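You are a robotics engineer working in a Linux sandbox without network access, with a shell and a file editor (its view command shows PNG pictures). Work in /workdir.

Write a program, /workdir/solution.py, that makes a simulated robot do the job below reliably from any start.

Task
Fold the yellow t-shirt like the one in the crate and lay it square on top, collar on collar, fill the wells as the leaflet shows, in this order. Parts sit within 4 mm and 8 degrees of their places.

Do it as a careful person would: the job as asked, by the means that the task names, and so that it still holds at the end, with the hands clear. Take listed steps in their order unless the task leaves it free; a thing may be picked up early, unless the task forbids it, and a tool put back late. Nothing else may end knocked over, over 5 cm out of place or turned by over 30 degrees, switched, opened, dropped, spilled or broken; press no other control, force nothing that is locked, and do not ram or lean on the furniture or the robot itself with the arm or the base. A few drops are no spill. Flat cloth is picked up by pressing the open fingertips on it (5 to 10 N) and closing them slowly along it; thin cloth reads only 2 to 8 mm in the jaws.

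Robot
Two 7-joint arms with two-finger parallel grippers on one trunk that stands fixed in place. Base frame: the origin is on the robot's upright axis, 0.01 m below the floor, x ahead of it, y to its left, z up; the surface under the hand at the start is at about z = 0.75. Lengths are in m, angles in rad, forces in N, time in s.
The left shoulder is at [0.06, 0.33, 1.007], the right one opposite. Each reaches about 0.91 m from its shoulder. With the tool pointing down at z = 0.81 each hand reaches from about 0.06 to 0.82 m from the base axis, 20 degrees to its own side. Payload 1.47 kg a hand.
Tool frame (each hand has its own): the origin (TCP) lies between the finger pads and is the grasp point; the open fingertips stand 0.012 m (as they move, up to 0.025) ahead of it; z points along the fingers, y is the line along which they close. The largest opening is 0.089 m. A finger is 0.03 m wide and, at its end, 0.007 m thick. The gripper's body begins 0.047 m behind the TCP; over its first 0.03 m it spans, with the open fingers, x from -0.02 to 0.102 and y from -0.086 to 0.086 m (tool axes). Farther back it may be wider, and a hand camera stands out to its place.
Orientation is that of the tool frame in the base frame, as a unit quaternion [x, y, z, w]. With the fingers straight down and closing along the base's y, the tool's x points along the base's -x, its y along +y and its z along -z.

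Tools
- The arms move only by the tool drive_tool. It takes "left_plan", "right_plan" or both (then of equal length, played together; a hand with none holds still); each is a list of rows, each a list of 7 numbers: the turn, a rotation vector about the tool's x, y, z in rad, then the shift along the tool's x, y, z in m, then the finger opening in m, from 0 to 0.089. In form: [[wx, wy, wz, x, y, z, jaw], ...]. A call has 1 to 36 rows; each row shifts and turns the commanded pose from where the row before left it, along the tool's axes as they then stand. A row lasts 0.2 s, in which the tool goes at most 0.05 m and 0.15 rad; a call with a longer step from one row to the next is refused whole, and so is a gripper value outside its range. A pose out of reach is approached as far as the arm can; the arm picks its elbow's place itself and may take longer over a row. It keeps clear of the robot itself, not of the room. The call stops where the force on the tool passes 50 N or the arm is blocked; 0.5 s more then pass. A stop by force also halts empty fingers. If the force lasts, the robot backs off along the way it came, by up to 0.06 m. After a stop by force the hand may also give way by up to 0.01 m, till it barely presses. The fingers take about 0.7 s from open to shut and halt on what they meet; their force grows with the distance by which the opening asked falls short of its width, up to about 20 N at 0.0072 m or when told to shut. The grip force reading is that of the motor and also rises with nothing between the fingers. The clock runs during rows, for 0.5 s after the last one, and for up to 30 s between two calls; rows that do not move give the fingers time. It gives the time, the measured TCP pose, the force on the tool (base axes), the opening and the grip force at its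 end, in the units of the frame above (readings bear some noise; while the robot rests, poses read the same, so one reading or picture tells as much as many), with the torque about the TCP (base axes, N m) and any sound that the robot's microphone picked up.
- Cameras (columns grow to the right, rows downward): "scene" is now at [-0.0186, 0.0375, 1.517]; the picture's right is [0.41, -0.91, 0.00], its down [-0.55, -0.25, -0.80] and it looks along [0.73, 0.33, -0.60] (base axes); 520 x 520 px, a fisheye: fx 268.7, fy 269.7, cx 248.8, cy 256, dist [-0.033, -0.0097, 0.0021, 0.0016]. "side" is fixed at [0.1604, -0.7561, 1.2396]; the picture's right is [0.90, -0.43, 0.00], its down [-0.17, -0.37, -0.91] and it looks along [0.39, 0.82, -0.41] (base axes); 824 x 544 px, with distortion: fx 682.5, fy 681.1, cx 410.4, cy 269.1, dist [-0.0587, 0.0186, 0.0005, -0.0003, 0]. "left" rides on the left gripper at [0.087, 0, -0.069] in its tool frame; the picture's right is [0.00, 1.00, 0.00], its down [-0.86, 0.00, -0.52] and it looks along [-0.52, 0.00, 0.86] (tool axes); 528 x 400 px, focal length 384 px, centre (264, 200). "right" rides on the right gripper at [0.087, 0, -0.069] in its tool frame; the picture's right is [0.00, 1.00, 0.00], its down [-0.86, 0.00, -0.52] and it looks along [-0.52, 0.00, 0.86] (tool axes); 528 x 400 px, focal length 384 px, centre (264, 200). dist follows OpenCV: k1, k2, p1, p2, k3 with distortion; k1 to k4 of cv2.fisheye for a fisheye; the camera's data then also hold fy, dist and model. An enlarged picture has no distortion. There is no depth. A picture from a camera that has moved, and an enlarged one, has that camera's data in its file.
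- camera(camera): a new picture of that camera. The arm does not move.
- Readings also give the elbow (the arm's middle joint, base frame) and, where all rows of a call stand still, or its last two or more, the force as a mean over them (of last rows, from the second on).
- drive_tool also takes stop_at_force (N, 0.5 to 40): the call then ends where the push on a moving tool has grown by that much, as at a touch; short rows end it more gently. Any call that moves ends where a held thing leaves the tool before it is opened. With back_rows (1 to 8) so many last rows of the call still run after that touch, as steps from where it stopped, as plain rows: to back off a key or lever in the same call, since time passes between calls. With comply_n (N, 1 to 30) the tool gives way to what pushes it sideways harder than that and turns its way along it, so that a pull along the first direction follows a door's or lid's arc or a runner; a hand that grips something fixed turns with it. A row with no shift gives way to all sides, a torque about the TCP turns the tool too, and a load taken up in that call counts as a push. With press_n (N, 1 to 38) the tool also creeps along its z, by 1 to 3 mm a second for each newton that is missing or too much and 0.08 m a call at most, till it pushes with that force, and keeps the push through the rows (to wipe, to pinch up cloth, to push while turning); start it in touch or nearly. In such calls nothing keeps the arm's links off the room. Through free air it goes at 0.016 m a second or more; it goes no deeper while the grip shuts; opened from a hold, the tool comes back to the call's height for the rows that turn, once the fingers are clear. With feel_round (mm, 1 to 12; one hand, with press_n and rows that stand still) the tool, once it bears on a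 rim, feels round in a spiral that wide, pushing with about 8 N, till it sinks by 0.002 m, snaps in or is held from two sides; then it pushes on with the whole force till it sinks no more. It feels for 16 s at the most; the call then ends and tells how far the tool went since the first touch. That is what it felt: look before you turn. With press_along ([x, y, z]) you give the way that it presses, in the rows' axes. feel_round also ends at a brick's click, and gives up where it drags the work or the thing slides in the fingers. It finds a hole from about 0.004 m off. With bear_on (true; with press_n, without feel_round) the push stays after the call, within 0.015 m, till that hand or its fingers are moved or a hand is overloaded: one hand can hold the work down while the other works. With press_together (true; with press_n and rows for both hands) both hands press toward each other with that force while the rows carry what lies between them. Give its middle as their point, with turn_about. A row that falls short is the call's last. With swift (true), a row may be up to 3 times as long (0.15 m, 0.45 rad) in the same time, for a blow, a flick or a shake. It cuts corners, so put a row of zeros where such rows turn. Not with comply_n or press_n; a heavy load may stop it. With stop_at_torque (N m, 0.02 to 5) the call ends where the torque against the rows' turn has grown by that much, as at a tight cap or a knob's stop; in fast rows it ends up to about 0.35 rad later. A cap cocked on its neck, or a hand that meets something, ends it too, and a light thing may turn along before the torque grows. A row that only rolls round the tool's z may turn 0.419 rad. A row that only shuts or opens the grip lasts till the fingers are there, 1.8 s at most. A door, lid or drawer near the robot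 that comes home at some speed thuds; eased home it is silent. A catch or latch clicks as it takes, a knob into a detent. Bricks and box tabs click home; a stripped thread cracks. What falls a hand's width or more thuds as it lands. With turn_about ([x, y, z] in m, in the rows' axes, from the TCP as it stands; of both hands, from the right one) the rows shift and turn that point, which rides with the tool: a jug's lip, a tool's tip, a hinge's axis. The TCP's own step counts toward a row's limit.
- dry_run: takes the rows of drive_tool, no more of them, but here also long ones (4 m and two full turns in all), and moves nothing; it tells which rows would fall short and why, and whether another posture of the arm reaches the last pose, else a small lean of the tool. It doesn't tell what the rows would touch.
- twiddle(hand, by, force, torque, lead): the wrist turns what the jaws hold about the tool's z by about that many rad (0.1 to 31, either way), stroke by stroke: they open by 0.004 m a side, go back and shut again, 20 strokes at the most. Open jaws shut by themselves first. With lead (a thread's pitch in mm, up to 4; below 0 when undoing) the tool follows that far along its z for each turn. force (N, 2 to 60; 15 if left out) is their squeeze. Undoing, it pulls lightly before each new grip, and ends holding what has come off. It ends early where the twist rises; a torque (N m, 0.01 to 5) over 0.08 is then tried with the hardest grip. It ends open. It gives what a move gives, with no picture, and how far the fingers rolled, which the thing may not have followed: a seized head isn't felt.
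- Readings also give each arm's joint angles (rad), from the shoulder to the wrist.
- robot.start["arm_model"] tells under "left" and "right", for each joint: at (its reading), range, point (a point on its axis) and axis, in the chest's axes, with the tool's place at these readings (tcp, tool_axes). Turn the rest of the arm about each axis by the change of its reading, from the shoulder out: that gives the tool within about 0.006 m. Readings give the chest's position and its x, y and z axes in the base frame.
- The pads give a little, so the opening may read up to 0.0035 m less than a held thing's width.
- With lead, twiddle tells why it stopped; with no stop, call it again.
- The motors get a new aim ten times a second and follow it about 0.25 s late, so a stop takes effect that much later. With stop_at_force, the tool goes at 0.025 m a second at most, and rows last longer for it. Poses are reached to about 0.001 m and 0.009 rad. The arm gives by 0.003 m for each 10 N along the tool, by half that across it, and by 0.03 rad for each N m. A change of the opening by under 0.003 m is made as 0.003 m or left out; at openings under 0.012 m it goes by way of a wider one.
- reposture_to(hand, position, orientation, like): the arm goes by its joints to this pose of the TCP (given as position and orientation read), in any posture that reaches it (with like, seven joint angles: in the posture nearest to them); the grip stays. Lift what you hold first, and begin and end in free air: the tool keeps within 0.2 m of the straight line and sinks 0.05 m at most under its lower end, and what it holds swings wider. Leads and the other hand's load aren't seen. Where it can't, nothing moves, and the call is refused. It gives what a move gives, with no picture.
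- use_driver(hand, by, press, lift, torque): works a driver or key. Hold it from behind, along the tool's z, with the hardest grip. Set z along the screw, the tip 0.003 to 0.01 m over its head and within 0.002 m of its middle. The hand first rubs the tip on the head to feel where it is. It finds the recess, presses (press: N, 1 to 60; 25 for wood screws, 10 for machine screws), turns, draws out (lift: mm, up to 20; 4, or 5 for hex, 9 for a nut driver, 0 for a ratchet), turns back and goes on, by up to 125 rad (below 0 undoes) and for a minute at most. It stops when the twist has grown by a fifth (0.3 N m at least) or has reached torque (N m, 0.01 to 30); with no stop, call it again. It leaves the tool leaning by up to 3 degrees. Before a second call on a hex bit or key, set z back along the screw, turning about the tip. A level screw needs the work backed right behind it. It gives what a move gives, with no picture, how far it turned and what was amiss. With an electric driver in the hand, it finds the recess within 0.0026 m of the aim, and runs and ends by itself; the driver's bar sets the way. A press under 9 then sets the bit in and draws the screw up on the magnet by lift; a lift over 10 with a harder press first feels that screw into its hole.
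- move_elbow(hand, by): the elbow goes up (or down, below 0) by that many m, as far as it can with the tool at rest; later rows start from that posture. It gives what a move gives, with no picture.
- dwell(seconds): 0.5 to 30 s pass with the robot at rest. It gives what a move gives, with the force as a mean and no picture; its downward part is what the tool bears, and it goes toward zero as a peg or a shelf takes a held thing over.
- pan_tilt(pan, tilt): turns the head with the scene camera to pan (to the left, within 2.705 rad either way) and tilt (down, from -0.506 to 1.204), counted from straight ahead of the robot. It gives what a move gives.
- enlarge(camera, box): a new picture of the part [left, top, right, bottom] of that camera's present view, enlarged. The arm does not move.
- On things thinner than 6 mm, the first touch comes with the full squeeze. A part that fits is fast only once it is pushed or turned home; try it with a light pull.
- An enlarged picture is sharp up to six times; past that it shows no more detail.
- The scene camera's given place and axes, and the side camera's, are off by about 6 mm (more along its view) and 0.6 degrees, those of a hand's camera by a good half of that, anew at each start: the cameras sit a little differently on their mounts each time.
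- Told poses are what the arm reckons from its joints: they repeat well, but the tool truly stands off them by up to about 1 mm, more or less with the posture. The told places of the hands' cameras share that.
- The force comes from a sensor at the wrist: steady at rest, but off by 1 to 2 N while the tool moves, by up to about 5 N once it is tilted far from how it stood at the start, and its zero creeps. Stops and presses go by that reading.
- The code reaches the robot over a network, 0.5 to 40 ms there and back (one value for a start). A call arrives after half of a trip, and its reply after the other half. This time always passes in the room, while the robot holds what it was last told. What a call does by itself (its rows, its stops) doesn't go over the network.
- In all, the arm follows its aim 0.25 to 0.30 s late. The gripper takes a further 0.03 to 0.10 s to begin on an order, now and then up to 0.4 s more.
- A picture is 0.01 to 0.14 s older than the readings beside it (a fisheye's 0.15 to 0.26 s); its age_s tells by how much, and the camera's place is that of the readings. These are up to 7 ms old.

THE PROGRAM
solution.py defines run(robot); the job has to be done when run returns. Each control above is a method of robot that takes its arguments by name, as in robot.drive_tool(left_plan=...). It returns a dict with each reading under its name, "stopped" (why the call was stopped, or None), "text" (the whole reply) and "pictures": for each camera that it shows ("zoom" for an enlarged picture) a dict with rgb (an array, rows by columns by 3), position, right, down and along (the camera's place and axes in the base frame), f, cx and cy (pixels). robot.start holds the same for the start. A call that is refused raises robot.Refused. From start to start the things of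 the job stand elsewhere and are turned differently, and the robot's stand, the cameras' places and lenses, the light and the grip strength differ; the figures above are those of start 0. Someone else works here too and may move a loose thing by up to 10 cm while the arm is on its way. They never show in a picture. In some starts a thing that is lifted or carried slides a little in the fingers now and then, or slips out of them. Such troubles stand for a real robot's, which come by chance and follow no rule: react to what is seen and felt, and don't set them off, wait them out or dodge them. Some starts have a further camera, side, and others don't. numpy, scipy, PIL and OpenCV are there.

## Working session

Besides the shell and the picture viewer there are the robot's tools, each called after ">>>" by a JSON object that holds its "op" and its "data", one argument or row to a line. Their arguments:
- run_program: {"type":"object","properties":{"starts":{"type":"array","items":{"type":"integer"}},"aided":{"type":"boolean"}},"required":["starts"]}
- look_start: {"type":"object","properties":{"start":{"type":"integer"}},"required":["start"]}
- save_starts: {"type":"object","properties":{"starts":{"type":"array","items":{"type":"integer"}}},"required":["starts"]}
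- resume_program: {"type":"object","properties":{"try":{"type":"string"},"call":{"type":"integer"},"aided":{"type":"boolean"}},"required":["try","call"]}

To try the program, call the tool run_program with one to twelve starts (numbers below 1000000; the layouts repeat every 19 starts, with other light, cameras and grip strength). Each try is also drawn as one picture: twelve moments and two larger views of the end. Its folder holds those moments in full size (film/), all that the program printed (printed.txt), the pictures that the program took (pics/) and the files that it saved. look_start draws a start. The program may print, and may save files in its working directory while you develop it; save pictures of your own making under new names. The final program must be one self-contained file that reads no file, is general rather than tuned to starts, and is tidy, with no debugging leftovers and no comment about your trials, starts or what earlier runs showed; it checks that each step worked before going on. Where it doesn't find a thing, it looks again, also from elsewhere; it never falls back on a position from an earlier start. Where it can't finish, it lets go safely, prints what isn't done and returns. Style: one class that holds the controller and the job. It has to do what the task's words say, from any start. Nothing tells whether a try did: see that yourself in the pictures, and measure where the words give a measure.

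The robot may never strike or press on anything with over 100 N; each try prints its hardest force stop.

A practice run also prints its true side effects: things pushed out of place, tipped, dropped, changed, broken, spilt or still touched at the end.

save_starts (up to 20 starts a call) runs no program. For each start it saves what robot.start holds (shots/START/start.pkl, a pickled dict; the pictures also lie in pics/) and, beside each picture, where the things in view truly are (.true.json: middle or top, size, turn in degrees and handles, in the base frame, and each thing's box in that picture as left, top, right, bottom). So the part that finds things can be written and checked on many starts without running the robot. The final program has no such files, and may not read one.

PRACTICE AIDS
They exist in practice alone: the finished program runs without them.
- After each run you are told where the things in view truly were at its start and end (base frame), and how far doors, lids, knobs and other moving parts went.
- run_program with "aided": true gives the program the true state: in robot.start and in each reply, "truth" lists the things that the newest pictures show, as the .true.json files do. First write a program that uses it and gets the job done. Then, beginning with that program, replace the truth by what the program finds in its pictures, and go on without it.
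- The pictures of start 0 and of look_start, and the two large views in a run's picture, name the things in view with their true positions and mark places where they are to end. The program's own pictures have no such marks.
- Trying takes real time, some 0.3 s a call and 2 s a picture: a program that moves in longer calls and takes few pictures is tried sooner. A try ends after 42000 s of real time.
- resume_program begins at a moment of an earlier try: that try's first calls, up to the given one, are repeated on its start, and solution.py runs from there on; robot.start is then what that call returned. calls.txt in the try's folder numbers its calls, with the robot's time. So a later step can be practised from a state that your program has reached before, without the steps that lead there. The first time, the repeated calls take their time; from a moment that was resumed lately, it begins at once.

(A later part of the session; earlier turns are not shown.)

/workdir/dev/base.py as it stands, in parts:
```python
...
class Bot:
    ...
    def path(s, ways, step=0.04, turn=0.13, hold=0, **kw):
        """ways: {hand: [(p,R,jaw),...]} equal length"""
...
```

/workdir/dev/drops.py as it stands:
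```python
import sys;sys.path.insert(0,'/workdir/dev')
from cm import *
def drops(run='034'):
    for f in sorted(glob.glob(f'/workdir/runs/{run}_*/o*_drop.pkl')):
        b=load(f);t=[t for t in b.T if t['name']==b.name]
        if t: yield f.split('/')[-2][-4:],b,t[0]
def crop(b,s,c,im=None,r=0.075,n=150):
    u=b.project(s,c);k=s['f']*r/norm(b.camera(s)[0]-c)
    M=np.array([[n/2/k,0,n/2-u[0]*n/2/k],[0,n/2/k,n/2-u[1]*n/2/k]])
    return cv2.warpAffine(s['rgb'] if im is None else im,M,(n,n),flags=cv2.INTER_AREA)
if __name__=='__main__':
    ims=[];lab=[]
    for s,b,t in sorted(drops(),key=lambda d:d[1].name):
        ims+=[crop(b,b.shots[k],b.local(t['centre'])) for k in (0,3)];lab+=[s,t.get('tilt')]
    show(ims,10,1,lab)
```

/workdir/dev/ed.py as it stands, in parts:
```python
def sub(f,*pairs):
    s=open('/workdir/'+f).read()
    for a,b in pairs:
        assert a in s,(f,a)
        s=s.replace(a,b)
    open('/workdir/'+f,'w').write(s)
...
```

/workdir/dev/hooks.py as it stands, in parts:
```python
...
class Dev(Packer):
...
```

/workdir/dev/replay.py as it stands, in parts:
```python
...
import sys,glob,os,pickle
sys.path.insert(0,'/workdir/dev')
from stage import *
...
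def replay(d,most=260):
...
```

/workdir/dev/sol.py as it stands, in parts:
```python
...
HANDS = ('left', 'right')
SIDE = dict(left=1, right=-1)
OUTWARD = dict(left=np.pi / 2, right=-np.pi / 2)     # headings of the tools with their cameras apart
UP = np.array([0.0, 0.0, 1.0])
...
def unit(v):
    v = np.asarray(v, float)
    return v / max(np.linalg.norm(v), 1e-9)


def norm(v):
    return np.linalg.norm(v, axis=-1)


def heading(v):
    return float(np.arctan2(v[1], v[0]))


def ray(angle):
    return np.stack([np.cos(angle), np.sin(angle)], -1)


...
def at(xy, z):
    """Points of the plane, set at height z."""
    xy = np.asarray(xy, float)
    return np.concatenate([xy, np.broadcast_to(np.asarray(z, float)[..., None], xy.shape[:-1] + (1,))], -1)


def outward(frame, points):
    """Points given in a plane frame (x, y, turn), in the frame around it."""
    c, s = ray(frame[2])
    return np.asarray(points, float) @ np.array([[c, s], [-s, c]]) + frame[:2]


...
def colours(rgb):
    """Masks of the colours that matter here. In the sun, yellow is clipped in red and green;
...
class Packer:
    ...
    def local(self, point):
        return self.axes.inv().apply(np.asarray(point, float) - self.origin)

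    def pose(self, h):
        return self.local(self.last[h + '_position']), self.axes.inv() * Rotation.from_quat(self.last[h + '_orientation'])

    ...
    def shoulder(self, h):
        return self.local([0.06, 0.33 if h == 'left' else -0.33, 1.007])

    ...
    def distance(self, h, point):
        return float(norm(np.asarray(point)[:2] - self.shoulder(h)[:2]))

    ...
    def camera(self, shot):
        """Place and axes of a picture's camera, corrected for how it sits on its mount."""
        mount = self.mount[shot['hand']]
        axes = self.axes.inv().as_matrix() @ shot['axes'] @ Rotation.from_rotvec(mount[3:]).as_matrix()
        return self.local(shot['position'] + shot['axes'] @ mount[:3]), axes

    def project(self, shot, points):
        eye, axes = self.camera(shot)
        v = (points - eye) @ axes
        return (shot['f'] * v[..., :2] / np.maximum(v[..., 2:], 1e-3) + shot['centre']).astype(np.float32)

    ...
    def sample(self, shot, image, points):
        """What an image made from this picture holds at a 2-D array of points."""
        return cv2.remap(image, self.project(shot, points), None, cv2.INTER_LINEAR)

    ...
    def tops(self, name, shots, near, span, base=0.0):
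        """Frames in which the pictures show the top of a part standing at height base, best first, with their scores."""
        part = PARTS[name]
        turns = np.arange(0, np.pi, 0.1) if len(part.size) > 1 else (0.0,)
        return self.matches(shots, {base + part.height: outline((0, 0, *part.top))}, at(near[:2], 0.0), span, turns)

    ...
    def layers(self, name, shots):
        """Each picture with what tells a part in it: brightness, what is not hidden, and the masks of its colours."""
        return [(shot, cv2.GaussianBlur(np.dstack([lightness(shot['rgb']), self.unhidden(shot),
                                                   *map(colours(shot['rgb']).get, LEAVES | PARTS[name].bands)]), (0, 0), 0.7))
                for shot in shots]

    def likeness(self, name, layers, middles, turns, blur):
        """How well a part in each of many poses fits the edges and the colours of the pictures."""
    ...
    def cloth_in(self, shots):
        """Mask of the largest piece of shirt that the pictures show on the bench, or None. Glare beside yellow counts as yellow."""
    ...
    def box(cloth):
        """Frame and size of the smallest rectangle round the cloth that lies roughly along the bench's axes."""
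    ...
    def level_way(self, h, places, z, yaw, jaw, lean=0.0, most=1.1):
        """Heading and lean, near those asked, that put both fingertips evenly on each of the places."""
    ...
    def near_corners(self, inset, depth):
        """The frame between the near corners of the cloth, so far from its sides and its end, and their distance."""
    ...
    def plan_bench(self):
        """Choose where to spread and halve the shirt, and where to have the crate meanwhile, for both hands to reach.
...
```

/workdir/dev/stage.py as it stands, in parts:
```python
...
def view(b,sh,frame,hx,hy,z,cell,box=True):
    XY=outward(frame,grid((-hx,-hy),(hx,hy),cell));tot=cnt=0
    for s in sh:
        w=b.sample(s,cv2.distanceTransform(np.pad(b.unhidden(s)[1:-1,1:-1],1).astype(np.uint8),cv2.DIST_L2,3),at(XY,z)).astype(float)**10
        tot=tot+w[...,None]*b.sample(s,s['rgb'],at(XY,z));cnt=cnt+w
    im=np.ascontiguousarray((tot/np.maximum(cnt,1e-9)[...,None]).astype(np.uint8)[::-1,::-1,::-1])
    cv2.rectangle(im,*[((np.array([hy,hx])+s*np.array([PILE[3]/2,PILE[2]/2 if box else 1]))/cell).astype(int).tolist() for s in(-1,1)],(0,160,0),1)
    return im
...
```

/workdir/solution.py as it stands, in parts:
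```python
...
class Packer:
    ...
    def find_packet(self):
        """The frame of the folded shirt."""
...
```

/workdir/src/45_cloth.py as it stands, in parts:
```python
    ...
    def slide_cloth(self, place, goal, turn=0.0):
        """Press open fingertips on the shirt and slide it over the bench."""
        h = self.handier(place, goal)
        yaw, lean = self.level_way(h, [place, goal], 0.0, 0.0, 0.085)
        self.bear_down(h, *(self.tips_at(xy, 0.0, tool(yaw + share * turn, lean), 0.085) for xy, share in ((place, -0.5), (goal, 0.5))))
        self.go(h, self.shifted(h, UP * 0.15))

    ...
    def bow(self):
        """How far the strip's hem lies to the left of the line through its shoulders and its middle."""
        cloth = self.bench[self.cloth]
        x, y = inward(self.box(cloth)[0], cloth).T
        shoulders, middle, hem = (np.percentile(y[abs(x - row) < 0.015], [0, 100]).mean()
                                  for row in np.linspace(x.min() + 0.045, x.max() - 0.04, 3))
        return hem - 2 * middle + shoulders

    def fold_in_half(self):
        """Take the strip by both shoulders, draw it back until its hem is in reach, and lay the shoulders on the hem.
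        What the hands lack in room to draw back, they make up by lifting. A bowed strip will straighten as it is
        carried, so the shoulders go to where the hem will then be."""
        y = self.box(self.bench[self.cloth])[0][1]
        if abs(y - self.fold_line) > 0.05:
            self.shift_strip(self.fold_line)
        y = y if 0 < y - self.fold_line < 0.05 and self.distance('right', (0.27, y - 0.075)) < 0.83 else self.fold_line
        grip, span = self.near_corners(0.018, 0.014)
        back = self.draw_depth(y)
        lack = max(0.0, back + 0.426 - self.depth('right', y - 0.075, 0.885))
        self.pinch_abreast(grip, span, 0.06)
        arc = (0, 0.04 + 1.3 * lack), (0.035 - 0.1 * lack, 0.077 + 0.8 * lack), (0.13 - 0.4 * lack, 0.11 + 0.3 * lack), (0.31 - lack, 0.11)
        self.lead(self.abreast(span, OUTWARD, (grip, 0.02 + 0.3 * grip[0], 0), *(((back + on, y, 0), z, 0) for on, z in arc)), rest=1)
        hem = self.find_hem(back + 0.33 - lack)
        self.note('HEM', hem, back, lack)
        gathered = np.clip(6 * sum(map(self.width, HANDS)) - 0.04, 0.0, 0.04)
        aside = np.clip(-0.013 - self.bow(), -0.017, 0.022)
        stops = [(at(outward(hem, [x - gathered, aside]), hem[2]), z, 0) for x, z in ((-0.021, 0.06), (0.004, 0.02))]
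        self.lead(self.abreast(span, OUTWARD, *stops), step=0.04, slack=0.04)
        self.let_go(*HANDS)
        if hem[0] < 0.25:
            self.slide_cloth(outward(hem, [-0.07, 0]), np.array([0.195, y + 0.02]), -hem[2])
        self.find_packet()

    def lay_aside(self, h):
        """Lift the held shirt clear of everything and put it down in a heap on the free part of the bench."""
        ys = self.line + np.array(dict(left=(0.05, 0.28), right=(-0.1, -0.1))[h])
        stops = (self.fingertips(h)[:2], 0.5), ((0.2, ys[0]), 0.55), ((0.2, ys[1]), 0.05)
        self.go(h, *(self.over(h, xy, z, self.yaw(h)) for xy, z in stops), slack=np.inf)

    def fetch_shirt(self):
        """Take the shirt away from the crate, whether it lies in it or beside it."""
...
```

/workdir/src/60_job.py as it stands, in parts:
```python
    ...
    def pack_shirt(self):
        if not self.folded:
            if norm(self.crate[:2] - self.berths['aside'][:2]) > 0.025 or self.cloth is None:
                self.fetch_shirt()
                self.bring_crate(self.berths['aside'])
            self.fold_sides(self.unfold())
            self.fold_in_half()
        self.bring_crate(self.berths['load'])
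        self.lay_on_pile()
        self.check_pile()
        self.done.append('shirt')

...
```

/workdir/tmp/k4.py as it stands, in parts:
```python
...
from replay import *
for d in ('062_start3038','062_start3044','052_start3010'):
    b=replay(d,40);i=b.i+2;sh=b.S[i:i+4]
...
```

View /workdir/tmp/a.png

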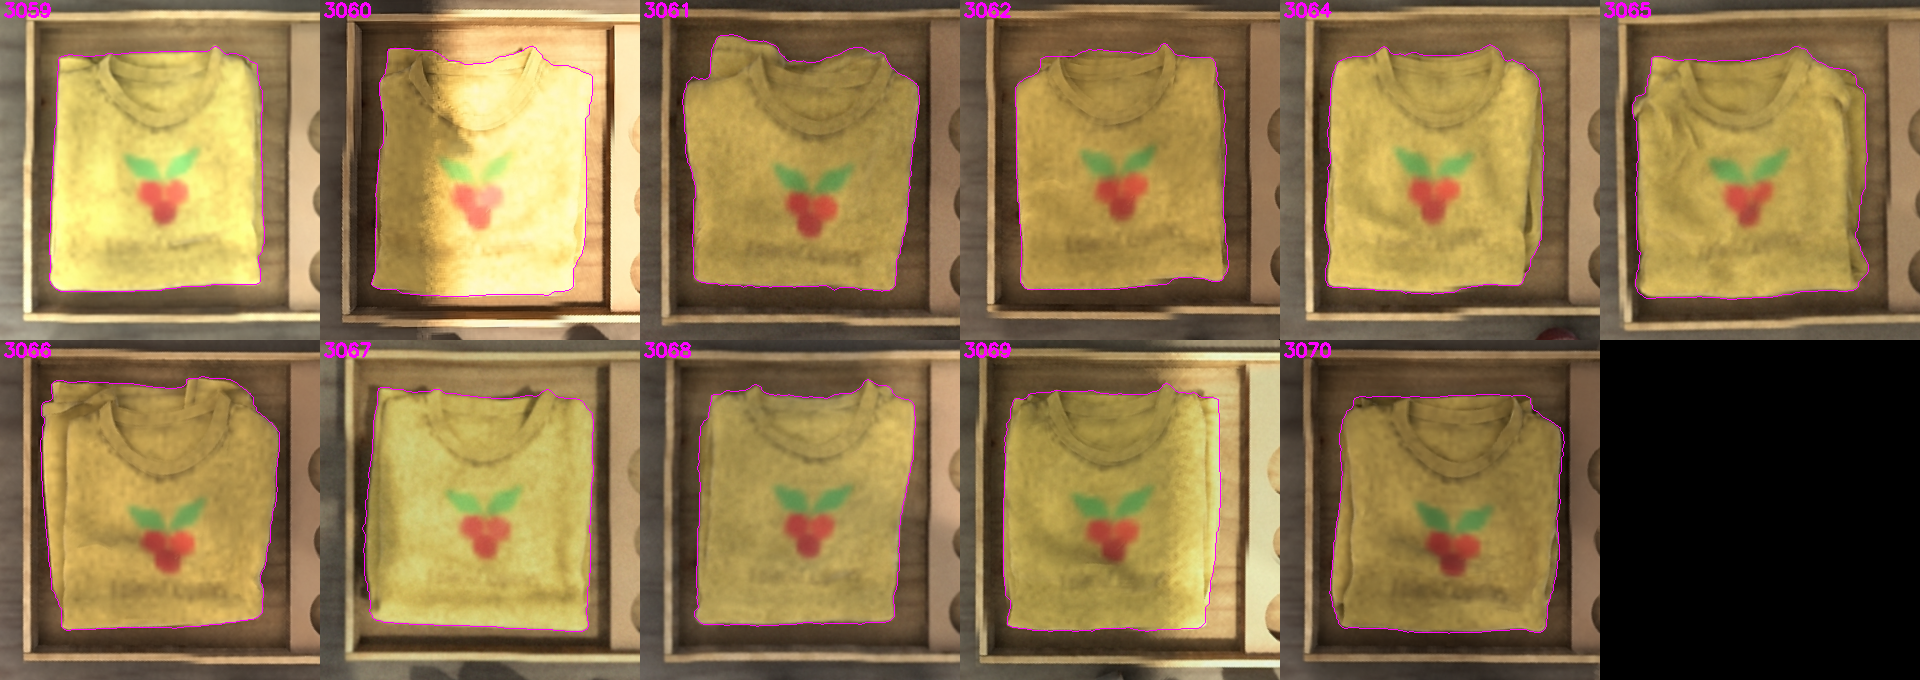

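View /workdir/runs/064_start3063/film.png

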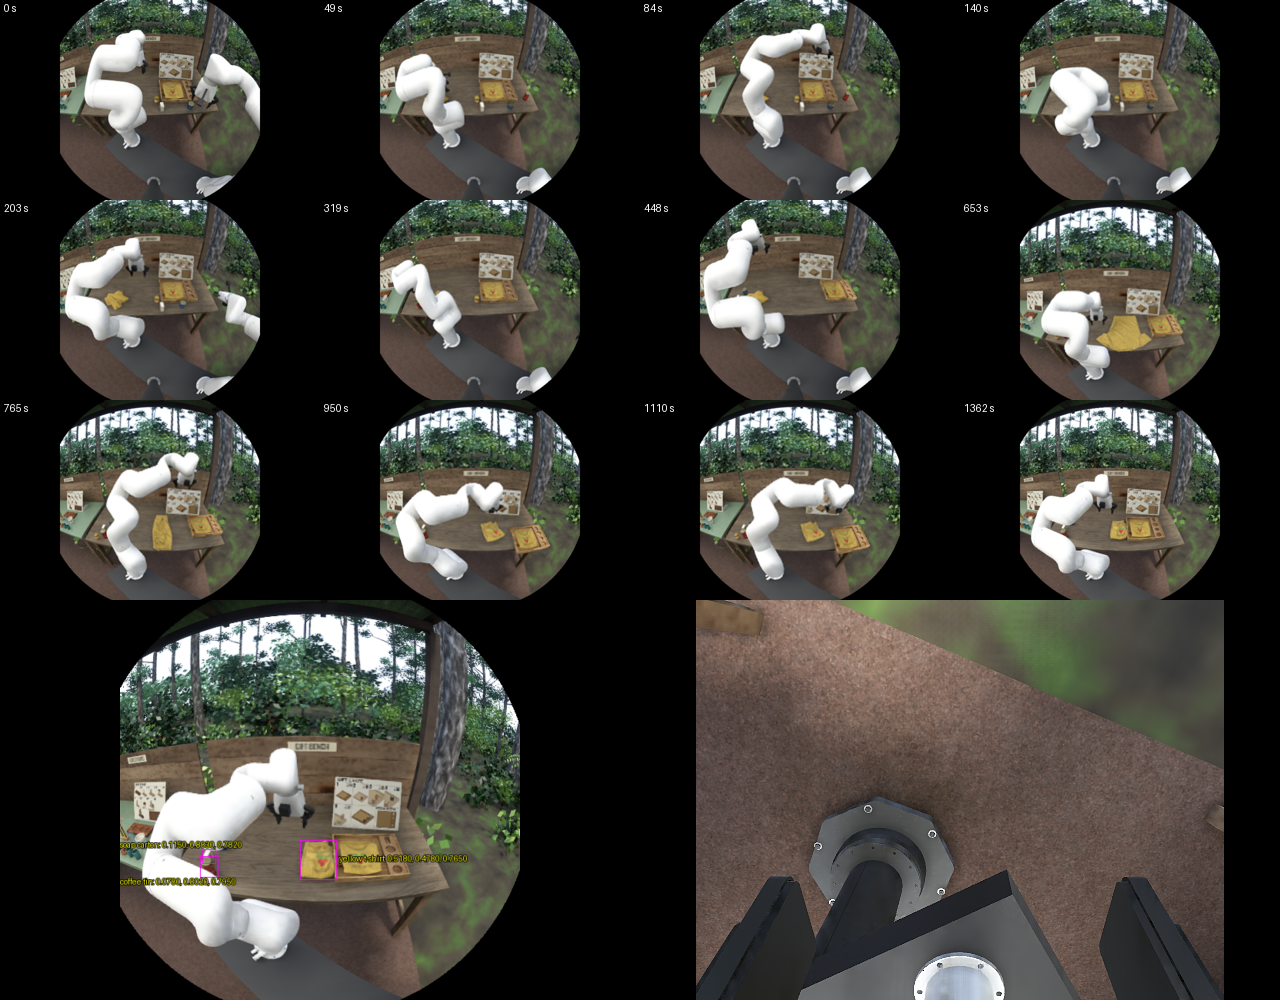

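```bash
cd /workdir && cat > tmp/k8.py <<'E'
import sys
sys.path.insert(0,'/workdir/dev')
from replay import *
np.set_printoptions(precision=3,suppress=True)
ims=[]
for d in ('064_start3063','062_start3044','052_start3006'):
    b=replay(d,400);b.plan_bench();print(d,b.shoulder('right'),b.shoulder('left'),'line',b.line,b.fold_line,{k:v for k,v in b.berths.items() if k in('home','load')})
    b.crate=b.berths['load'];S=b.S;n=0
    for k in range(b.i,len(S)-1):
        a,c=[b.local(s['position']+0.45*s['axes'][:,2]) for s in S[k:k+2]]
        if abs(a[2])<0.02 and abs(c[2])<0.02 and abs(a[1]-c[1]-0.18)<0.008 and abs(a[0]-0.16)<0.01:
            b.cloth=b.cloth_in(S[k:k+2]);fr,sz=b.box(b.bench[b.cloth]);g,span=b.near_corners(0.035,0.017);res=[]
            for h in HANDS:
                xy=outward(g,[0,SIDE[h]*span/2])
                try: r=np.array(b.level_way(h,[xy],0.0,g[2]+OUTWARD[h],0.07,0.0,0.0))
                except RuntimeError: r=None
                res.append((xy,round(b.distance(h,xy),3),r))
            print(' ',S[k]['name'],fr,sz,g,res);n+=1
            if n<=2: ims.append(view(b,S[k:k+2],np.array([0.14,b.fold_line-0.04,0]),0.2,0.22,0.012,0.0014,0))
cv2.imwrite('/workdir/tmp/a.png',np.hstack(ims))
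E
python tmp/k8.py
```

```text
064_start3063 [-0.645 -0.261  0.26 ] [-0.224  0.248  0.26 ] line 0.058500000000000496 -0.08149999999999952 {'home': array([ 0.284, -0.187,  0.001]), 'load': array([ 0.084, -0.437,  0.001])}
  636_left [ 0.228 -0.047  0.38 ] [0.25  0.182] [ 0.128 -0.087  0.38 ] [(array([ 0.103, -0.024]), 0.426, array([ 1.951, -0.   ])), (array([ 0.153, -0.149]), 0.806, None)]
  689_left [ 0.228 -0.048  0.37 ] [0.25  0.182] [ 0.128 -0.086  0.384] [(array([ 0.102, -0.024]), 0.425, array([ 1.955, -0.   ])), (array([ 0.153, -0.149]), 0.806, None)]
  752_left [ 0.228 -0.048  0.37 ] [0.25  0.182] [ 0.128 -0.086  0.373] [(array([ 0.104, -0.024]), 0.426, array([ 1.944, -0.   ])), (array([ 0.153, -0.149]), 0.806, None)]
  815_left [ 0.228 -0.048  0.37 ] [0.25  0.182] [ 0.128 -0.086  0.381] [(array([ 0.103, -0.024]), 0.425, array([ 1.952, -0.   ])), (array([ 0.153, -0.149]), 0.806, None)]
  879_left [ 0.228 -0.048  0.37 ] [0.25  0.182] [ 0.128 -0.087  0.387] [(array([ 0.103, -0.024]), 0.425, array([ 1.958, -0.   ])), (array([ 0.153, -0.149]), 0.806, None)]
062_start3044 [-0.644 -0.264  0.263] [-0.223  0.245  0.263] line 0.056400000000000505 -0.08359999999999951 {'home': array([ 0.284, -0.189,  0.004]), 'load': array([ 0.085, -0.44 ,  0.004])}
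  557_left [ 0.174 -0.09   0.14 ] [0.227 0.201] [ 0.078 -0.104  0.127] [(array([ 0.069, -0.036]), 0.405, array([ 1.698, -0.   ])), (array([ 0.086, -0.171]), 0.736, array([-1.944, -0.25 ]))]
  602_left [ 0.174 -0.091  0.13 ] [0.227 0.2  ] [ 0.077 -0.104  0.123] [(array([ 0.069, -0.036]), 0.406, array([ 1.694, -0.   ])), (array([ 0.086, -0.172]), 0.736, array([-1.947, -0.25 ]))]
052_start3006 [-0.644 -0.26   0.26 ] [-0.224  0.248  0.26 ] line 0.05935000000000051 -0.0806499999999995 {'home': array([ 0.283, -0.186,  0.001]), 'load': array([ 0.084, -0.436,  0.001])}
  563_left [ 0.199 -0.062  0.14 ] [0.244 0.207] [ 0.096 -0.074  0.101] [(array([ 0.089, -0.002]), 0.4, array([ 1.672, -0.   ])), (array([ 0.104, -0.147]), 0.756, array([-2.17, -0.3 ]))]
  612_left [ 0.199 -0.063  0.12 ] [0.243 0.206] [ 0.096 -0.073  0.091] [(array([ 0.089, -0.001]), 0.4, array([ 1.662, -0.   ])), (array([ 0.103, -0.146]), 0.755, array([-2.18, -0.3 ]))]
```

View /workdir/tmp/a.png

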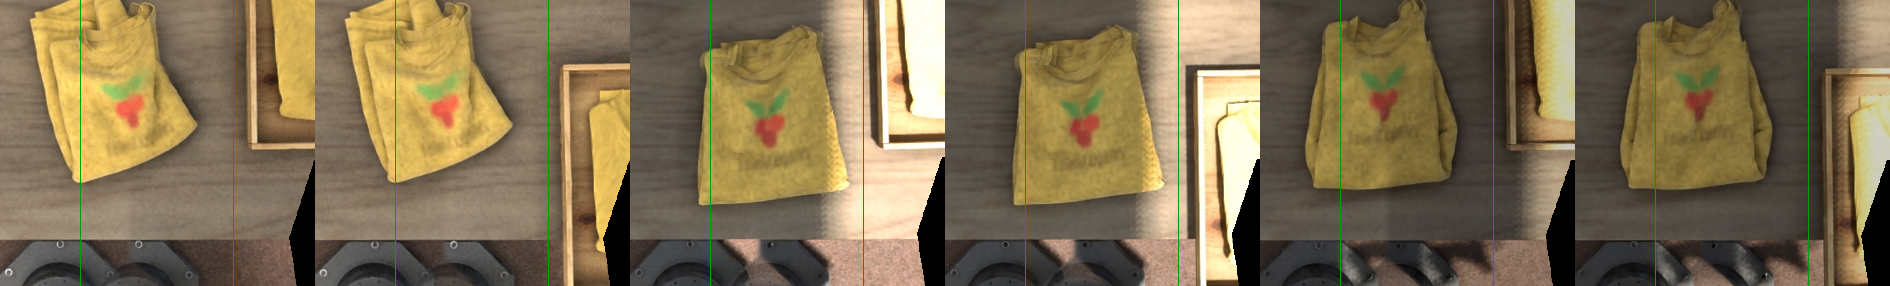

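```bash
cd /workdir && cat > tmp/e.py <<'E'
import sys;sys.path.insert(0,'/workdir/dev')
from ed import *
sub('src/45_cloth.py',
('''np.clip(-0.013 - self.bow(), -0.017, 0.022)''','''np.clip(-0.008 - 0.8 * self.bow(), -0.012, 0.022)'''),
('''((-0.021, 0.06), (0.004, 0.02))''','''((-0.01, 0.06), (0.015, 0.02))'''),
('''y + 0.02]), -hem[2])
        self.find_packet()
''','''y + 0.02]), -hem[2])

    def draw_packet_near(self):
        """Where the right hand would not reach the corner of its fold, slide the folded shirt nearer and straighter."""
        for _ in range(3):
            frame = self.find_packet()
            if self.distance('right', outward(frame, [-0.1, -0.07])) < 0.77:
                break
            self.slide_cloth(outward(frame, [-0.03, 0]), np.array([0.135, self.fold_line + 0.01]), -frame[2])
'''))
sub('src/60_job.py',('''            self.fold_in_half()
''','''            self.fold_in_half()
            self.draw_packet_near()
'''))
E
python tmp/e.py && sh mk.sh && python dev/strip.py && cp solution.py tmp/clean065.py && cat > dev/d8.py <<'E'

def run(robot):
    b = Dev(robot)
    b.V = dict(rounds=10, tries=3)
    b.run()
E
sh mk.sh dev/hooks.py dev/d8.py dev/tail.py
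```

```text
1726 lines, widest 149
```

>>> {"op": "run_program", "data": {
  "starts": [3063,7015,7034,7053,7072,7091,7110,7129],
  "aided": true
}}

```text
start 3063: the program ran to its end; ended at 1304 s after 858 calls; force stops 0; side effects: none; picture: runs/065_start3063/film.png
truly, at the start (base frame, m): yellow t-shirt middle [0.252, 0.736, 0.774], its own corners (two of the hem, then the upper outer ends) [[0.214, 0.69, 0.753], [0.215, 0.744, 0.749], [0.276, 0.712, 0.748], [0.181, 0.864, 0.754]], the middle of its top edge [0.269, 0.789, 0.749], 20% lying open; coffee tin middle [0.815, 0.014, 0.795], turned 116.0 degrees; honey jar middle [0.475, 0.403, 0.78], turned 33.0 degrees; nut tin middle [0.612, 0.112, 0.775], turned 122.0 degrees; soap carton middle [0.434, 0.317, 0.782], turned 46.0 degrees
truly, at the end (base frame, m): yellow t-shirt middle [0.657, 0.33, 0.795], its own corners (two of the hem, then the upper outer ends) [[0.723, 0.464, 0.788], [0.692, 0.351, 0.786], [0.655, 0.324, 0.781], [0.643, 0.308, 0.804]], the middle of its top edge [0.75, 0.362, 0.789], 22% lying open; coffee tin middle [0.708, 0.132, 0.803], turned 95.0 degrees; honey jar middle [0.762, 0.178, 0.788], turned 48.0 degrees; nut tin middle [0.818, 0.224, 0.783], turned 137.0 degrees; soap carton middle [0.874, 0.27, 0.79], turned 39.0 degrees

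start 7015: the program ran to its end; ended at 1364 s after 901 calls; force stops 0; side effects: none; picture: runs/065_start7015/film.png
truly, at the start (base frame, m): yellow t-shirt middle [0.252, 0.736, 0.768], its own corners (two of the hem, then the upper outer ends) [[0.214, 0.69, 0.748], [0.215, 0.744, 0.744], [0.276, 0.712, 0.743], [0.181, 0.864, 0.749]], the middle of its top edge [0.269, 0.789, 0.744], 20% lying open; coffee tin middle [0.815, 0.014, 0.789], turned 116.0 degrees; honey jar middle [0.475, 0.403, 0.774], turned 33.0 degrees; nut tin middle [0.612, 0.112, 0.77], turned 122.0 degrees; soap carton middle [0.434, 0.317, 0.777], turned 46.0 degrees
truly, at the end (base frame, m): yellow t-shirt middle [0.654, 0.332, 0.787], its own corners (two of the hem, then the upper outer ends) [[0.719, 0.482, 0.789], [0.682, 0.389, 0.795], [0.649, 0.389, 0.777], [0.645, 0.303, 0.804]], the middle of its top edge [0.751, 0.378, 0.793], 25% lying open; coffee tin middle [0.707, 0.133, 0.797], turned 116.0 degrees; honey jar middle [0.763, 0.179, 0.782], turned 79.0 degrees; nut tin middle [0.817, 0.225, 0.778], turned 137.0 degrees; soap carton middle [0.874, 0.272, 0.785], turned 40.0 degrees

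start 7034: the program ran to its end; ended at 1456 s after 984 calls; force stops 0; side effects: none; picture: runs/065_start7034/film.png
truly, at the start (base frame, m): yellow t-shirt middle [0.689, 0.244, 0.761], its own corners (two of the hem, then the upper outer ends) [[0.63, 0.237, 0.741], [0.668, 0.275, 0.737], [0.689, 0.209, 0.736], [0.73, 0.384, 0.742]], the middle of its top edge [0.738, 0.269, 0.737], 20% lying open; coffee tin middle [0.577, -0.666, 0.782], turned 71.0 degrees; honey jar middle [0.611, -0.15, 0.767], turned -12.0 degrees; nut tin middle [0.503, -0.453, 0.763], turned 77.0 degrees; soap carton middle [0.522, -0.182, 0.77], turned 1.0 degrees; folded yellow t-shirt middle [0.733, -0.34, 0.753], turned -96.0 degrees; gift crate middle [0.731, -0.389, 0.753], turned -95.0 degrees
truly, at the end (base frame, m): yellow t-shirt middle [0.724, -0.332, 0.777], its own corners (two of the hem, then the upper outer ends) [[0.812, -0.34, 0.772], [0.799, -0.355, 0.777], [0.777, -0.287, 0.773], [0.7, -0.34, 0.773]], the middle of its top edge [0.85, -0.324, 0.767], 26% lying open; coffee tin middle [0.613, -0.506, 0.79], turned 95.0 degrees; honey jar middle [0.684, -0.514, 0.775], turned -102.0 degrees; nut tin middle [0.757, -0.521, 0.771], turned 32.0 degrees; soap carton middle [0.83, -0.527, 0.778], turned -6.0 degrees

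start 7053: the program ran to its end; ended at 306 s after 255 calls; force stops 0; side effects: none; picture: runs/065_start7053/film.png
truly, at the start (base frame, m): yellow t-shirt middle [0.73, -0.321, 0.757], its own corners (two of the hem, then the upper outer ends) [[0.684, -0.284, 0.736], [0.737, -0.285, 0.732], [0.705, -0.346, 0.731], [0.858, -0.251, 0.737]], the middle of its top edge [0.783, -0.339, 0.732], 20% lying open; coffee tin middle [0.008, -0.885, 0.778], turned 26.0 degrees; honey jar middle [0.396, -0.545, 0.763], turned -57.0 degrees; nut tin middle [0.106, -0.683, 0.758], turned 32.0 degrees; soap carton middle [0.311, -0.504, 0.765], turned -44.0 degrees; gift crate middle [0.312, -0.799, 0.748], turned -140.0 degrees; folded yellow t-shirt middle [0.348, -0.765, 0.749], turned -141.0 degrees
truly, at the end (base frame, m): yellow t-shirt middle [0.73, -0.321, 0.757], its own corners (two of the hem, then the upper outer ends) [[0.684, -0.284, 0.736], [0.737, -0.285, 0.732], [0.705, -0.346, 0.731], [0.858, -0.251, 0.737]], the middle of its top edge [0.783, -0.339, 0.732], 20% lying open; coffee tin middle [0.008, -0.885, 0.778], turned 26.0 degrees; honey jar middle [0.033, -0.74, 0.763], turned -177.0 degrees; nut tin middle [0.106, -0.683, 0.758], turned 32.0 degrees; soap carton middle [0.165, -0.618, 0.765], turned -50.0 degrees; folded yellow t-shirt middle [0.348, -0.765, 0.749], turned -141.0 degrees

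start 7072: the program ran to its end; ended at 2818 s after 2005 calls; force stops 0; side effects: none; picture: runs/065_start7072/film.png
truly, at the start (base frame, m): yellow t-shirt middle [0.315, 0.659, 0.759], its own corners (two of the hem, then the upper outer ends) [[0.278, 0.613, 0.739], [0.279, 0.667, 0.735], [0.34, 0.635, 0.734], [0.245, 0.787, 0.74]], the middle of its top edge [0.332, 0.712, 0.735], 20% lying open; coffee tin middle [0.879, -0.063, 0.78], turned 116.0 degrees; honey jar middle [0.539, 0.326, 0.765], turned 33.0 degrees; nut tin middle [0.676, 0.035, 0.761], turned 122.0 degrees; soap carton middle [0.498, 0.24, 0.768], turned 46.0 degrees
truly, at the end (base frame, m): yellow t-shirt middle [0.73, 0.255, 0.774], its own corners (two of the hem, then the upper outer ends) [[0.784, 0.363, 0.773], [0.879, 0.297, 0.778], [0.717, 0.258, 0.767], [0.742, 0.216, 0.778]], the middle of its top edge [0.817, 0.32, 0.768], 28% lying open; coffee tin middle [0.769, 0.054, 0.788], turned 130.0 degrees; honey jar middle [0.823, 0.101, 0.773], turned 2.0 degrees; nut tin middle [0.88, 0.147, 0.769], turned 160.0 degrees; soap carton middle [0.433, 0.308, 0.768], turned 40.0 degrees

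start 7091: the program ran to its end; ended at 1403 s after 901 calls; force stops 0; side effects: none; picture: runs/065_start7091/film.png
truly, at the start (base frame, m): yellow t-shirt middle [0.252, 0.736, 0.77], its own corners (two of the hem, then the upper outer ends) [[0.214, 0.69, 0.75], [0.215, 0.744, 0.746], [0.276, 0.712, 0.745], [0.181, 0.864, 0.751]], the middle of its top edge [0.269, 0.789, 0.746], 20% lying open; coffee tin middle [0.815, 0.014, 0.791], turned 116.0 degrees; honey jar middle [0.475, 0.403, 0.776], turned 33.0 degrees; nut tin middle [0.612, 0.112, 0.772], turned 122.0 degrees; soap carton middle [0.434, 0.317, 0.779], turned 46.0 degrees; folded yellow t-shirt middle [0.695, 0.355, 0.762], turned -51.0 degrees; gift crate middle [0.728, 0.318, 0.762], turned -50.0 degrees
truly, at the end (base frame, m): yellow t-shirt middle [0.654, 0.331, 0.787], its own corners (two of the hem, then the upper outer ends) [[0.673, 0.502, 0.782], [0.695, 0.382, 0.786], [0.632, 0.385, 0.784], [0.653, 0.309, 0.794]], the middle of its top edge [0.757, 0.378, 0.791], 27% lying open; coffee tin middle [0.704, 0.133, 0.799], turned 111.0 degrees; honey jar middle [0.76, 0.178, 0.784], turned 68.0 degrees; nut tin middle [0.817, 0.225, 0.78], turned 140.0 degrees; soap carton middle [0.873, 0.27, 0.787], turned 39.0 degrees

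start 7110: the program ran to its end; ended at 1416 s after 907 calls; force stops 0; side effects: none; picture: runs/065_start7110/film.png
truly, at the start (base frame, m): yellow t-shirt middle [0.252, 0.736, 0.772], its own corners (two of the hem, then the upper outer ends) [[0.214, 0.69, 0.751], [0.215, 0.744, 0.747], [0.276, 0.712, 0.747], [0.181, 0.864, 0.753]], the middle of its top edge [0.269, 0.789, 0.747], 20% lying open; coffee tin middle [0.815, 0.014, 0.793], turned 116.0 degrees; honey jar middle [0.475, 0.403, 0.778], turned 33.0 degrees; nut tin middle [0.612, 0.112, 0.774], turned 122.0 degrees; soap carton middle [0.434, 0.317, 0.781], turned 46.0 degrees
truly, at the end (base frame, m): yellow t-shirt middle [0.66, 0.329, 0.791], its own corners (two of the hem, then the upper outer ends) [[0.706, 0.462, 0.785], [0.725, 0.341, 0.781], [0.662, 0.361, 0.779], [0.704, 0.307, 0.799]], the middle of its top edge [0.755, 0.393, 0.776], 23% lying open; coffee tin middle [0.705, 0.128, 0.801], turned 114.0 degrees; honey jar middle [0.761, 0.175, 0.786], turned 64.0 degrees; nut tin middle [0.815, 0.222, 0.782], turned 139.0 degrees; soap carton middle [0.87, 0.269, 0.789], turned 41.0 degrees

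start 7129: the program ran to its end; ended at 1379 s after 1181 calls; force stops 0; side effects: none; picture: runs/065_start7129/film.png
truly, at the start (base frame, m): yellow t-shirt middle [0.251, 0.737, 0.764], its own corners (two of the hem, then the upper outer ends) [[0.214, 0.69, 0.743], [0.215, 0.744, 0.739], [0.276, 0.712, 0.739], [0.181, 0.864, 0.745]], the middle of its top edge [0.269, 0.789, 0.739], 20% lying open; coffee tin middle [0.815, 0.014, 0.785], turned 116.0 degrees; honey jar middle [0.475, 0.403, 0.77], turned 33.0 degrees; nut tin middle [0.612, 0.112, 0.766], turned 122.0 degrees; soap carton middle [0.434, 0.317, 0.773], turned 46.0 degrees
truly, at the end (base frame, m): yellow t-shirt middle [0.251, 0.737, 0.764], its own corners (two of the hem, then the upper outer ends) [[0.214, 0.69, 0.743], [0.215, 0.744, 0.739], [0.276, 0.712, 0.739], [0.181, 0.864, 0.745]], the middle of its top edge [0.269, 0.789, 0.739], 20% lying open; coffee tin middle [0.815, 0.014, 0.785], turned 116.0 degrees; honey jar middle [0.475, 0.403, 0.77], turned 33.0 degrees; nut tin middle [0.612, 0.112, 0.766], turned 122.0 degrees; soap carton middle [0.434, 0.317, 0.773], turned 46.0 degrees
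```

```bash
cd /workdir && cp tmp/clean064.py solution.py; for s in 7053 7129; do echo == $s; grep -v "TRUE\|top " runs/065_start$s/log.txt | cut -c1-210 | head -22; done; echo == 7072; grep "Trying\|Stopped\|PLAN\|Not pack\|OVER\|PACKET\|HEM\|STRIP" runs/065_start7072/log.txt | cut -c1-170 | uniq -c; for s in 3063 7015 7034 7091 7110; do echo == $s; grep "Trying\|Stopped\|OVER\|PACKET\|HEM" runs/065_start$s/log.txt | cut -c1-150; done
```

```text
== 7053
[104] PLAN 0.0 -0.2 0.24 0.3027 0.4027 2.2778
[177] grip soap carton right [ 0. -0. -1.] 0.0281 16.3
[208] grip honey jar right [ 0. -0. -1.] 0.0436 15.9
[232] FIT [ 0.2394  0.3696 -0.7039] 0.0845 0.2389
[232] ROUND fan
Trying again: the shirt is out of reach
   AT [('persist', 1667), ('pack_shirt', 1713), ('unfold', 1446), ('fan_out', 1291), ('pinch', 1250), ('level_way', 1228)]
[265] FIT [ 0.2395  0.3699 -0.6908] 0.0856 0.2376
[265] ROUND fan
Trying again: the shirt is out of reach
   AT [('persist', 1667), ('pack_shirt', 1713), ('unfold', 1451), ('fan_out', 1291), ('pinch', 1250), ('level_way', 1228)]
[298] FIT [ 0.2371  0.3656 -0.7216] 0.0869 0.2369
[298] ROUND fan
   AT [('work', 1790), ('work', 1747), ('persist', 1667), ('pack_shirt', 1713), ('unfold', 1451), ('fan_out', 1291), ('pinch', 1250), ('level_way', 1228)]
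Stopped: the shirt is out of reach
Not packed: shirt, coffee tin, honey jar, nut tin, soap carton
== 7129
[85] PLAN -0.25 -0.2 -0.25 0.0563 -0.0837 2.0596
[182] FALLEN honey jar [ 0.497 -0.403  0.06 ] 0.0142 [ 0.502  -0.4072  0.0289] [0.0413 0.6184 0.7848]
[201] FALLEN honey jar [ 0.455 -0.403  0.09 ] 0.0179 [ 0.5011 -0.404   0.0317] [0.0036 0.5008 0.8655]
[218] FALLEN honey jar [ 0.497 -0.242  0.02 ] 0.0184 [ 0.5228 -0.2502  0.0531] [0.1405 0.6001 0.7875]
[235] FALLEN honey jar [ 0.483 -0.27   0.06 ] 0.0179 [ 0.5199 -0.2513  0.0544] [0.1277 0.5189 0.8452]
[271] FALLEN honey jar [ 0.084 -0.004  0.06 ] 0.0299 [ 0.0643 -0.005   0.0483] [-0.9572 -0.2641  0.1181]
[290] FALLEN honey jar [0.105 0.024 0.02 ] 0.0309 [ 0.0644 -0.0052  0.0493] [-0.9777 -0.1566  0.14  ]
[311] FALLEN honey jar [ 0.049 -0.004  0.02 ] 0.0285 [ 0.0518 -0.0035  0.0351] [-0.0405 -0.0928  0.9949]
[325] FALLEN honey jar [ 0.035 -0.011  0.07 ] 0.0275 [ 0.0644 -0.0013  0.0461] [-0.9391 -0.3434  0.0144]
[359] FALLEN honey jar [0.126 0.038 0.03 ] 0.0615 [0.1431 0.0365 0.0327] [-0.011  -0.01    0.9999]
[395] FALLEN honey jar [0.1425 0.0366 0.0325] 0.0662 [0.1432 0.0363 0.0319] [-0.0108 -0.0113  0.9999]
[414] FALLEN honey jar [ 0.5399 -0.1487  0.0325] 0.013 [ 0.5274 -0.1564  0.0105] [-0.1165 -0.9929  0.0242]
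[432] FALLEN honey jar [0.1435 0.0367 0.0325] 0.0602 [0.1429 0.0366 0.0332] [-0.0157  0.0043  0.9999]
[452] FALLEN honey jar [ 0.0647 -0.0004  0.0325] 0.0317 [ 0.0645 -0.0045  0.0486] [-0.9731 -0.2179  0.0743]
Trying again: the honey jar is nowhere in sight
   AT [('persist', 1667), ('make_room', 1702), ('take_stock', 534), ('find_fallen', 553)]
[542] FALLEN honey jar [0.091 0.01  0.04 ] 0.0291 [ 0.0642 -0.0052  0.0481] [-0.9797 -0.1828  0.0817]
[559] FALLEN honey jar [0.077 0.003 0.09 ] 0.0323 [ 0.0513 -0.0025  0.0362] [-7.000e-04 -1.285e-01  9.917e-01]
[578] FALLEN honey jar [ 0.049 -0.011  0.02 ] 0.0276 [ 0.0516 -0.0047  0.0369] [-0.0597 -0.0772  0.9952]
[592] FALLEN honey jar [ 0.035 -0.018  0.07 ] 0.0263 [ 0.0516 -0.0041  0.038 ] [-0.035 -0.137  0.99 ]
[625] FALLEN honey jar [ 0.497 -0.263  0.04 ] 0.0172 [ 0.5211 -0.2555  0.0448] [0.119  0.4349 0.8926]
[643] FALLEN honey jar [ 0.462 -0.263  0.08 ] 0.0179 [ 0.5163 -0.2505  0.0281] [0.0131 0.6566 0.7541]
== 7072
      1 [90] PLAN -0.25 -0.2 -0.21 0.0571 -0.0429 2.0776
      1 [1065] STRIP 0.4699 0.1769
      1 [1124] HEM [ 0.2658 -0.022   0.0827] -0.14 0.0466
      1 [1144] PACKET [ 0.2101 -0.0444  0.33  ] 0.228 0.1971 0.969
      1 [1162] PACKET [ 0.166 -0.033  0.   ] 0.232 0.194 0.978
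      1 [1270] PACKET [ 0.166 -0.033  0.   ] 0.232 0.194 0.9769
      1 [1306] OVER [ 0.003  -0.0025 -0.009   0.0015] 0.0013 [-0.034 -0.008]
      1 Trying again: the left arm falls short
      1 [1753] RECOVER 0.5084 left [ 0.1488 -0.1711 -0.974 ] [ 0.1584 -0.1772 -0.9713] [0. 0. 1.] [0.05 0.04 0.  ]
     12 Trying again: there is no way to grip the soap carton
      1 Stopped: there is no way to grip the soap carton
      1 Not packed: soap carton
== 3063
[779] HEM [ 0.2535 -0.0695 -0.0115] -0.14 0.0519
[799] PACKET [ 0.196  -0.0862  0.25  ] 0.2222 0.1865 0.9483
[869] PACKET [ 0.1957 -0.0858  0.25  ] 0.2225 0.1865 0.9469
[904] OVER [-0.005  -0.0105 -0.005  -0.0045] 0.0016 [-0.038  0.002]
== 7015
Trying again: the fingers do not get round the coffee tin
[842] HEM [ 0.2535 -0.0887  0.0089] -0.14 0.0512
[864] PACKET [ 0.1956 -0.1057  0.25  ] 0.2274 0.1929 0.9662
[928] PACKET [ 0.1956 -0.1057  0.25  ] 0.2274 0.1932 0.9675
[961] OVER [ 0.007  -0.0005 -0.009  -0.0065] 0.0013 [-0.042  0.006]
== 7034
[830] HEM [ 0.2832  0.32   -0.1044] -0.14 0.0
[851] PACKET [0.228 0.341 0.   ] 0.24 0.202 0.9181
[929] PACKET [0.228 0.341 0.   ] 0.24 0.202 0.9183
[962] OVER [-0.001   0.0015 -0.005  -0.0045] 0.0015 [-0.014  0.006]
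Trying again: the coffee tin does not go into its well
Trying again: the soap carton does not go into its well
== 7091
Trying again: the coffee tin is not in the fingers
[839] HEM [ 0.252  -0.0678 -0.    ] -0.14 0.052
[859] PACKET [ 0.1816 -0.0699  0.2   ] 0.2326 0.1923 0.9333
[935] PACKET [ 0.1811 -0.0691  0.21  ] 0.2326 0.1922 0.9326
[970] OVER [-0.013   0.0115 -0.005  -0.0085] 0.0015 [-0.038 -0.004]
== 7110
Trying again: the crate does not slide
[844] HEM [ 0.2445 -0.0645  0.0725] -0.14 0.0525
[874] PACKET [ 0.1955 -0.0505  0.14  ] 0.2386 0.1818 0.9167
[944] PACKET [ 0.1956 -0.0504  0.14  ] 0.2388 0.1819 0.9144
[982] OVER [ 0.001  -0.0125 -0.003  -0.0085] 0.0016 [-0.018 -0.008]
```

```bash
cd /workdir && cat > tmp/k9.py <<'E'
import sys
sys.path.insert(0,'/workdir/dev')
from replay import *
from drops import crop
np.set_printoptions(precision=3,suppress=True)
rows=[]
for d in ('065_start7129','061_start3027','064_start3063'):
    b=replay(d,40);i=b.i+2+('065' in d);sh=b.S[i:i+4];name='honey jar'
    fr,sc=map(np.array,zip(*islice(b.tops(name,sh,[0.16,-0.15],(0.2,0.45)),12)))
    lk=sc*b.likeness(name,b.layers(name,sh),at(fr[:,:2],0.0325),Rotation.from_rotvec(fr[:,2:]*UP),0.003)
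    print(d,sc[np.argsort(-lk)[:4]],np.sort(lk)[::-1][:4],fr[lk.argmax()],{h:np.median(b.greys[h],0) for h in HANDS})
    c=at(fr[lk.argmax(),:2] if '3027' in d else [0.143,0.0365],0.0325);row=[]
    for s in sorted(sh,key=lambda s:norm(b.project(s,c)-s['centre']))[:2]:
        t=colours(s['rgb']);m=np.dstack([t['amber'],t['green'],t['white']]).astype(np.uint8)*255
        row+=[crop(b,s,c,r=0.06,n=200),crop(b,s,c,m,r=0.06,n=200)]
        e=unit((b.camera(s)[0]-c)[:2]);print('  ',[b.sample(s,s['rgb'],at(c[:2]+0.022*ray(heading(e)+a),z)[None,None])[0,0].tolist() for z in(0.008,0.031) for a in(-0.8,0,0.8)])
    rows.append(np.hstack(row+[cv2.resize(s['rgb'],(264,200))]))
cv2.imwrite('/workdir/tmp/a.png',np.vstack(rows)[...,::-1])
E
python tmp/k9.py
```

```text
065_start7129 [0.712 0.294 0.278 0.637] [0.013 0.006 0.003 0.002] [0.142 0.037 0.   ] {'left': array([0.957, 1.   , 1.042]), 'right': array([1.036, 1.   , 0.981])}
   [[141, 103, 71], [120, 83, 50], [110, 83, 54], [209, 180, 137], [176, 157, 120], [176, 155, 118]]
   [[100, 71, 47], [120, 75, 41], [118, 86, 58], [127, 104, 77], [160, 137, 104], [171, 149, 113]]
061_start3027 [0.657 0.325 0.248 0.25 ] [0.036 0.007 0.007 0.006] [0.171 0.094 0.   ] {'left': array([1.034, 1.   , 1.006]), 'right': array([1.037, 1.   , 1.039])}
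   [[119, 73, 29], [107, 64, 20], [83, 55, 29], [190, 171, 127], [167, 151, 112], [125, 107, 82]]
   [[111, 72, 37], [91, 55, 16], [78, 48, 18], [182, 165, 125], [110, 96, 68], [119, 107, 82]]
064_start3063 [0.79  0.305 0.301 0.282] [0.033 0.005 0.003 0.002] [0.142 0.039 0.   ] {'left': array([1.008, 1.   , 0.977]), 'right': array([0.978, 1.   , 1.017])}
   [[233, 201, 153], [125, 88, 52], [71, 50, 39], [235, 191, 137], [185, 169, 132], [127, 104, 80]]
   [[158, 127, 90], [214, 180, 136], [186, 153, 113], [169, 129, 74], [240, 208, 158], [209, 173, 124]]
```

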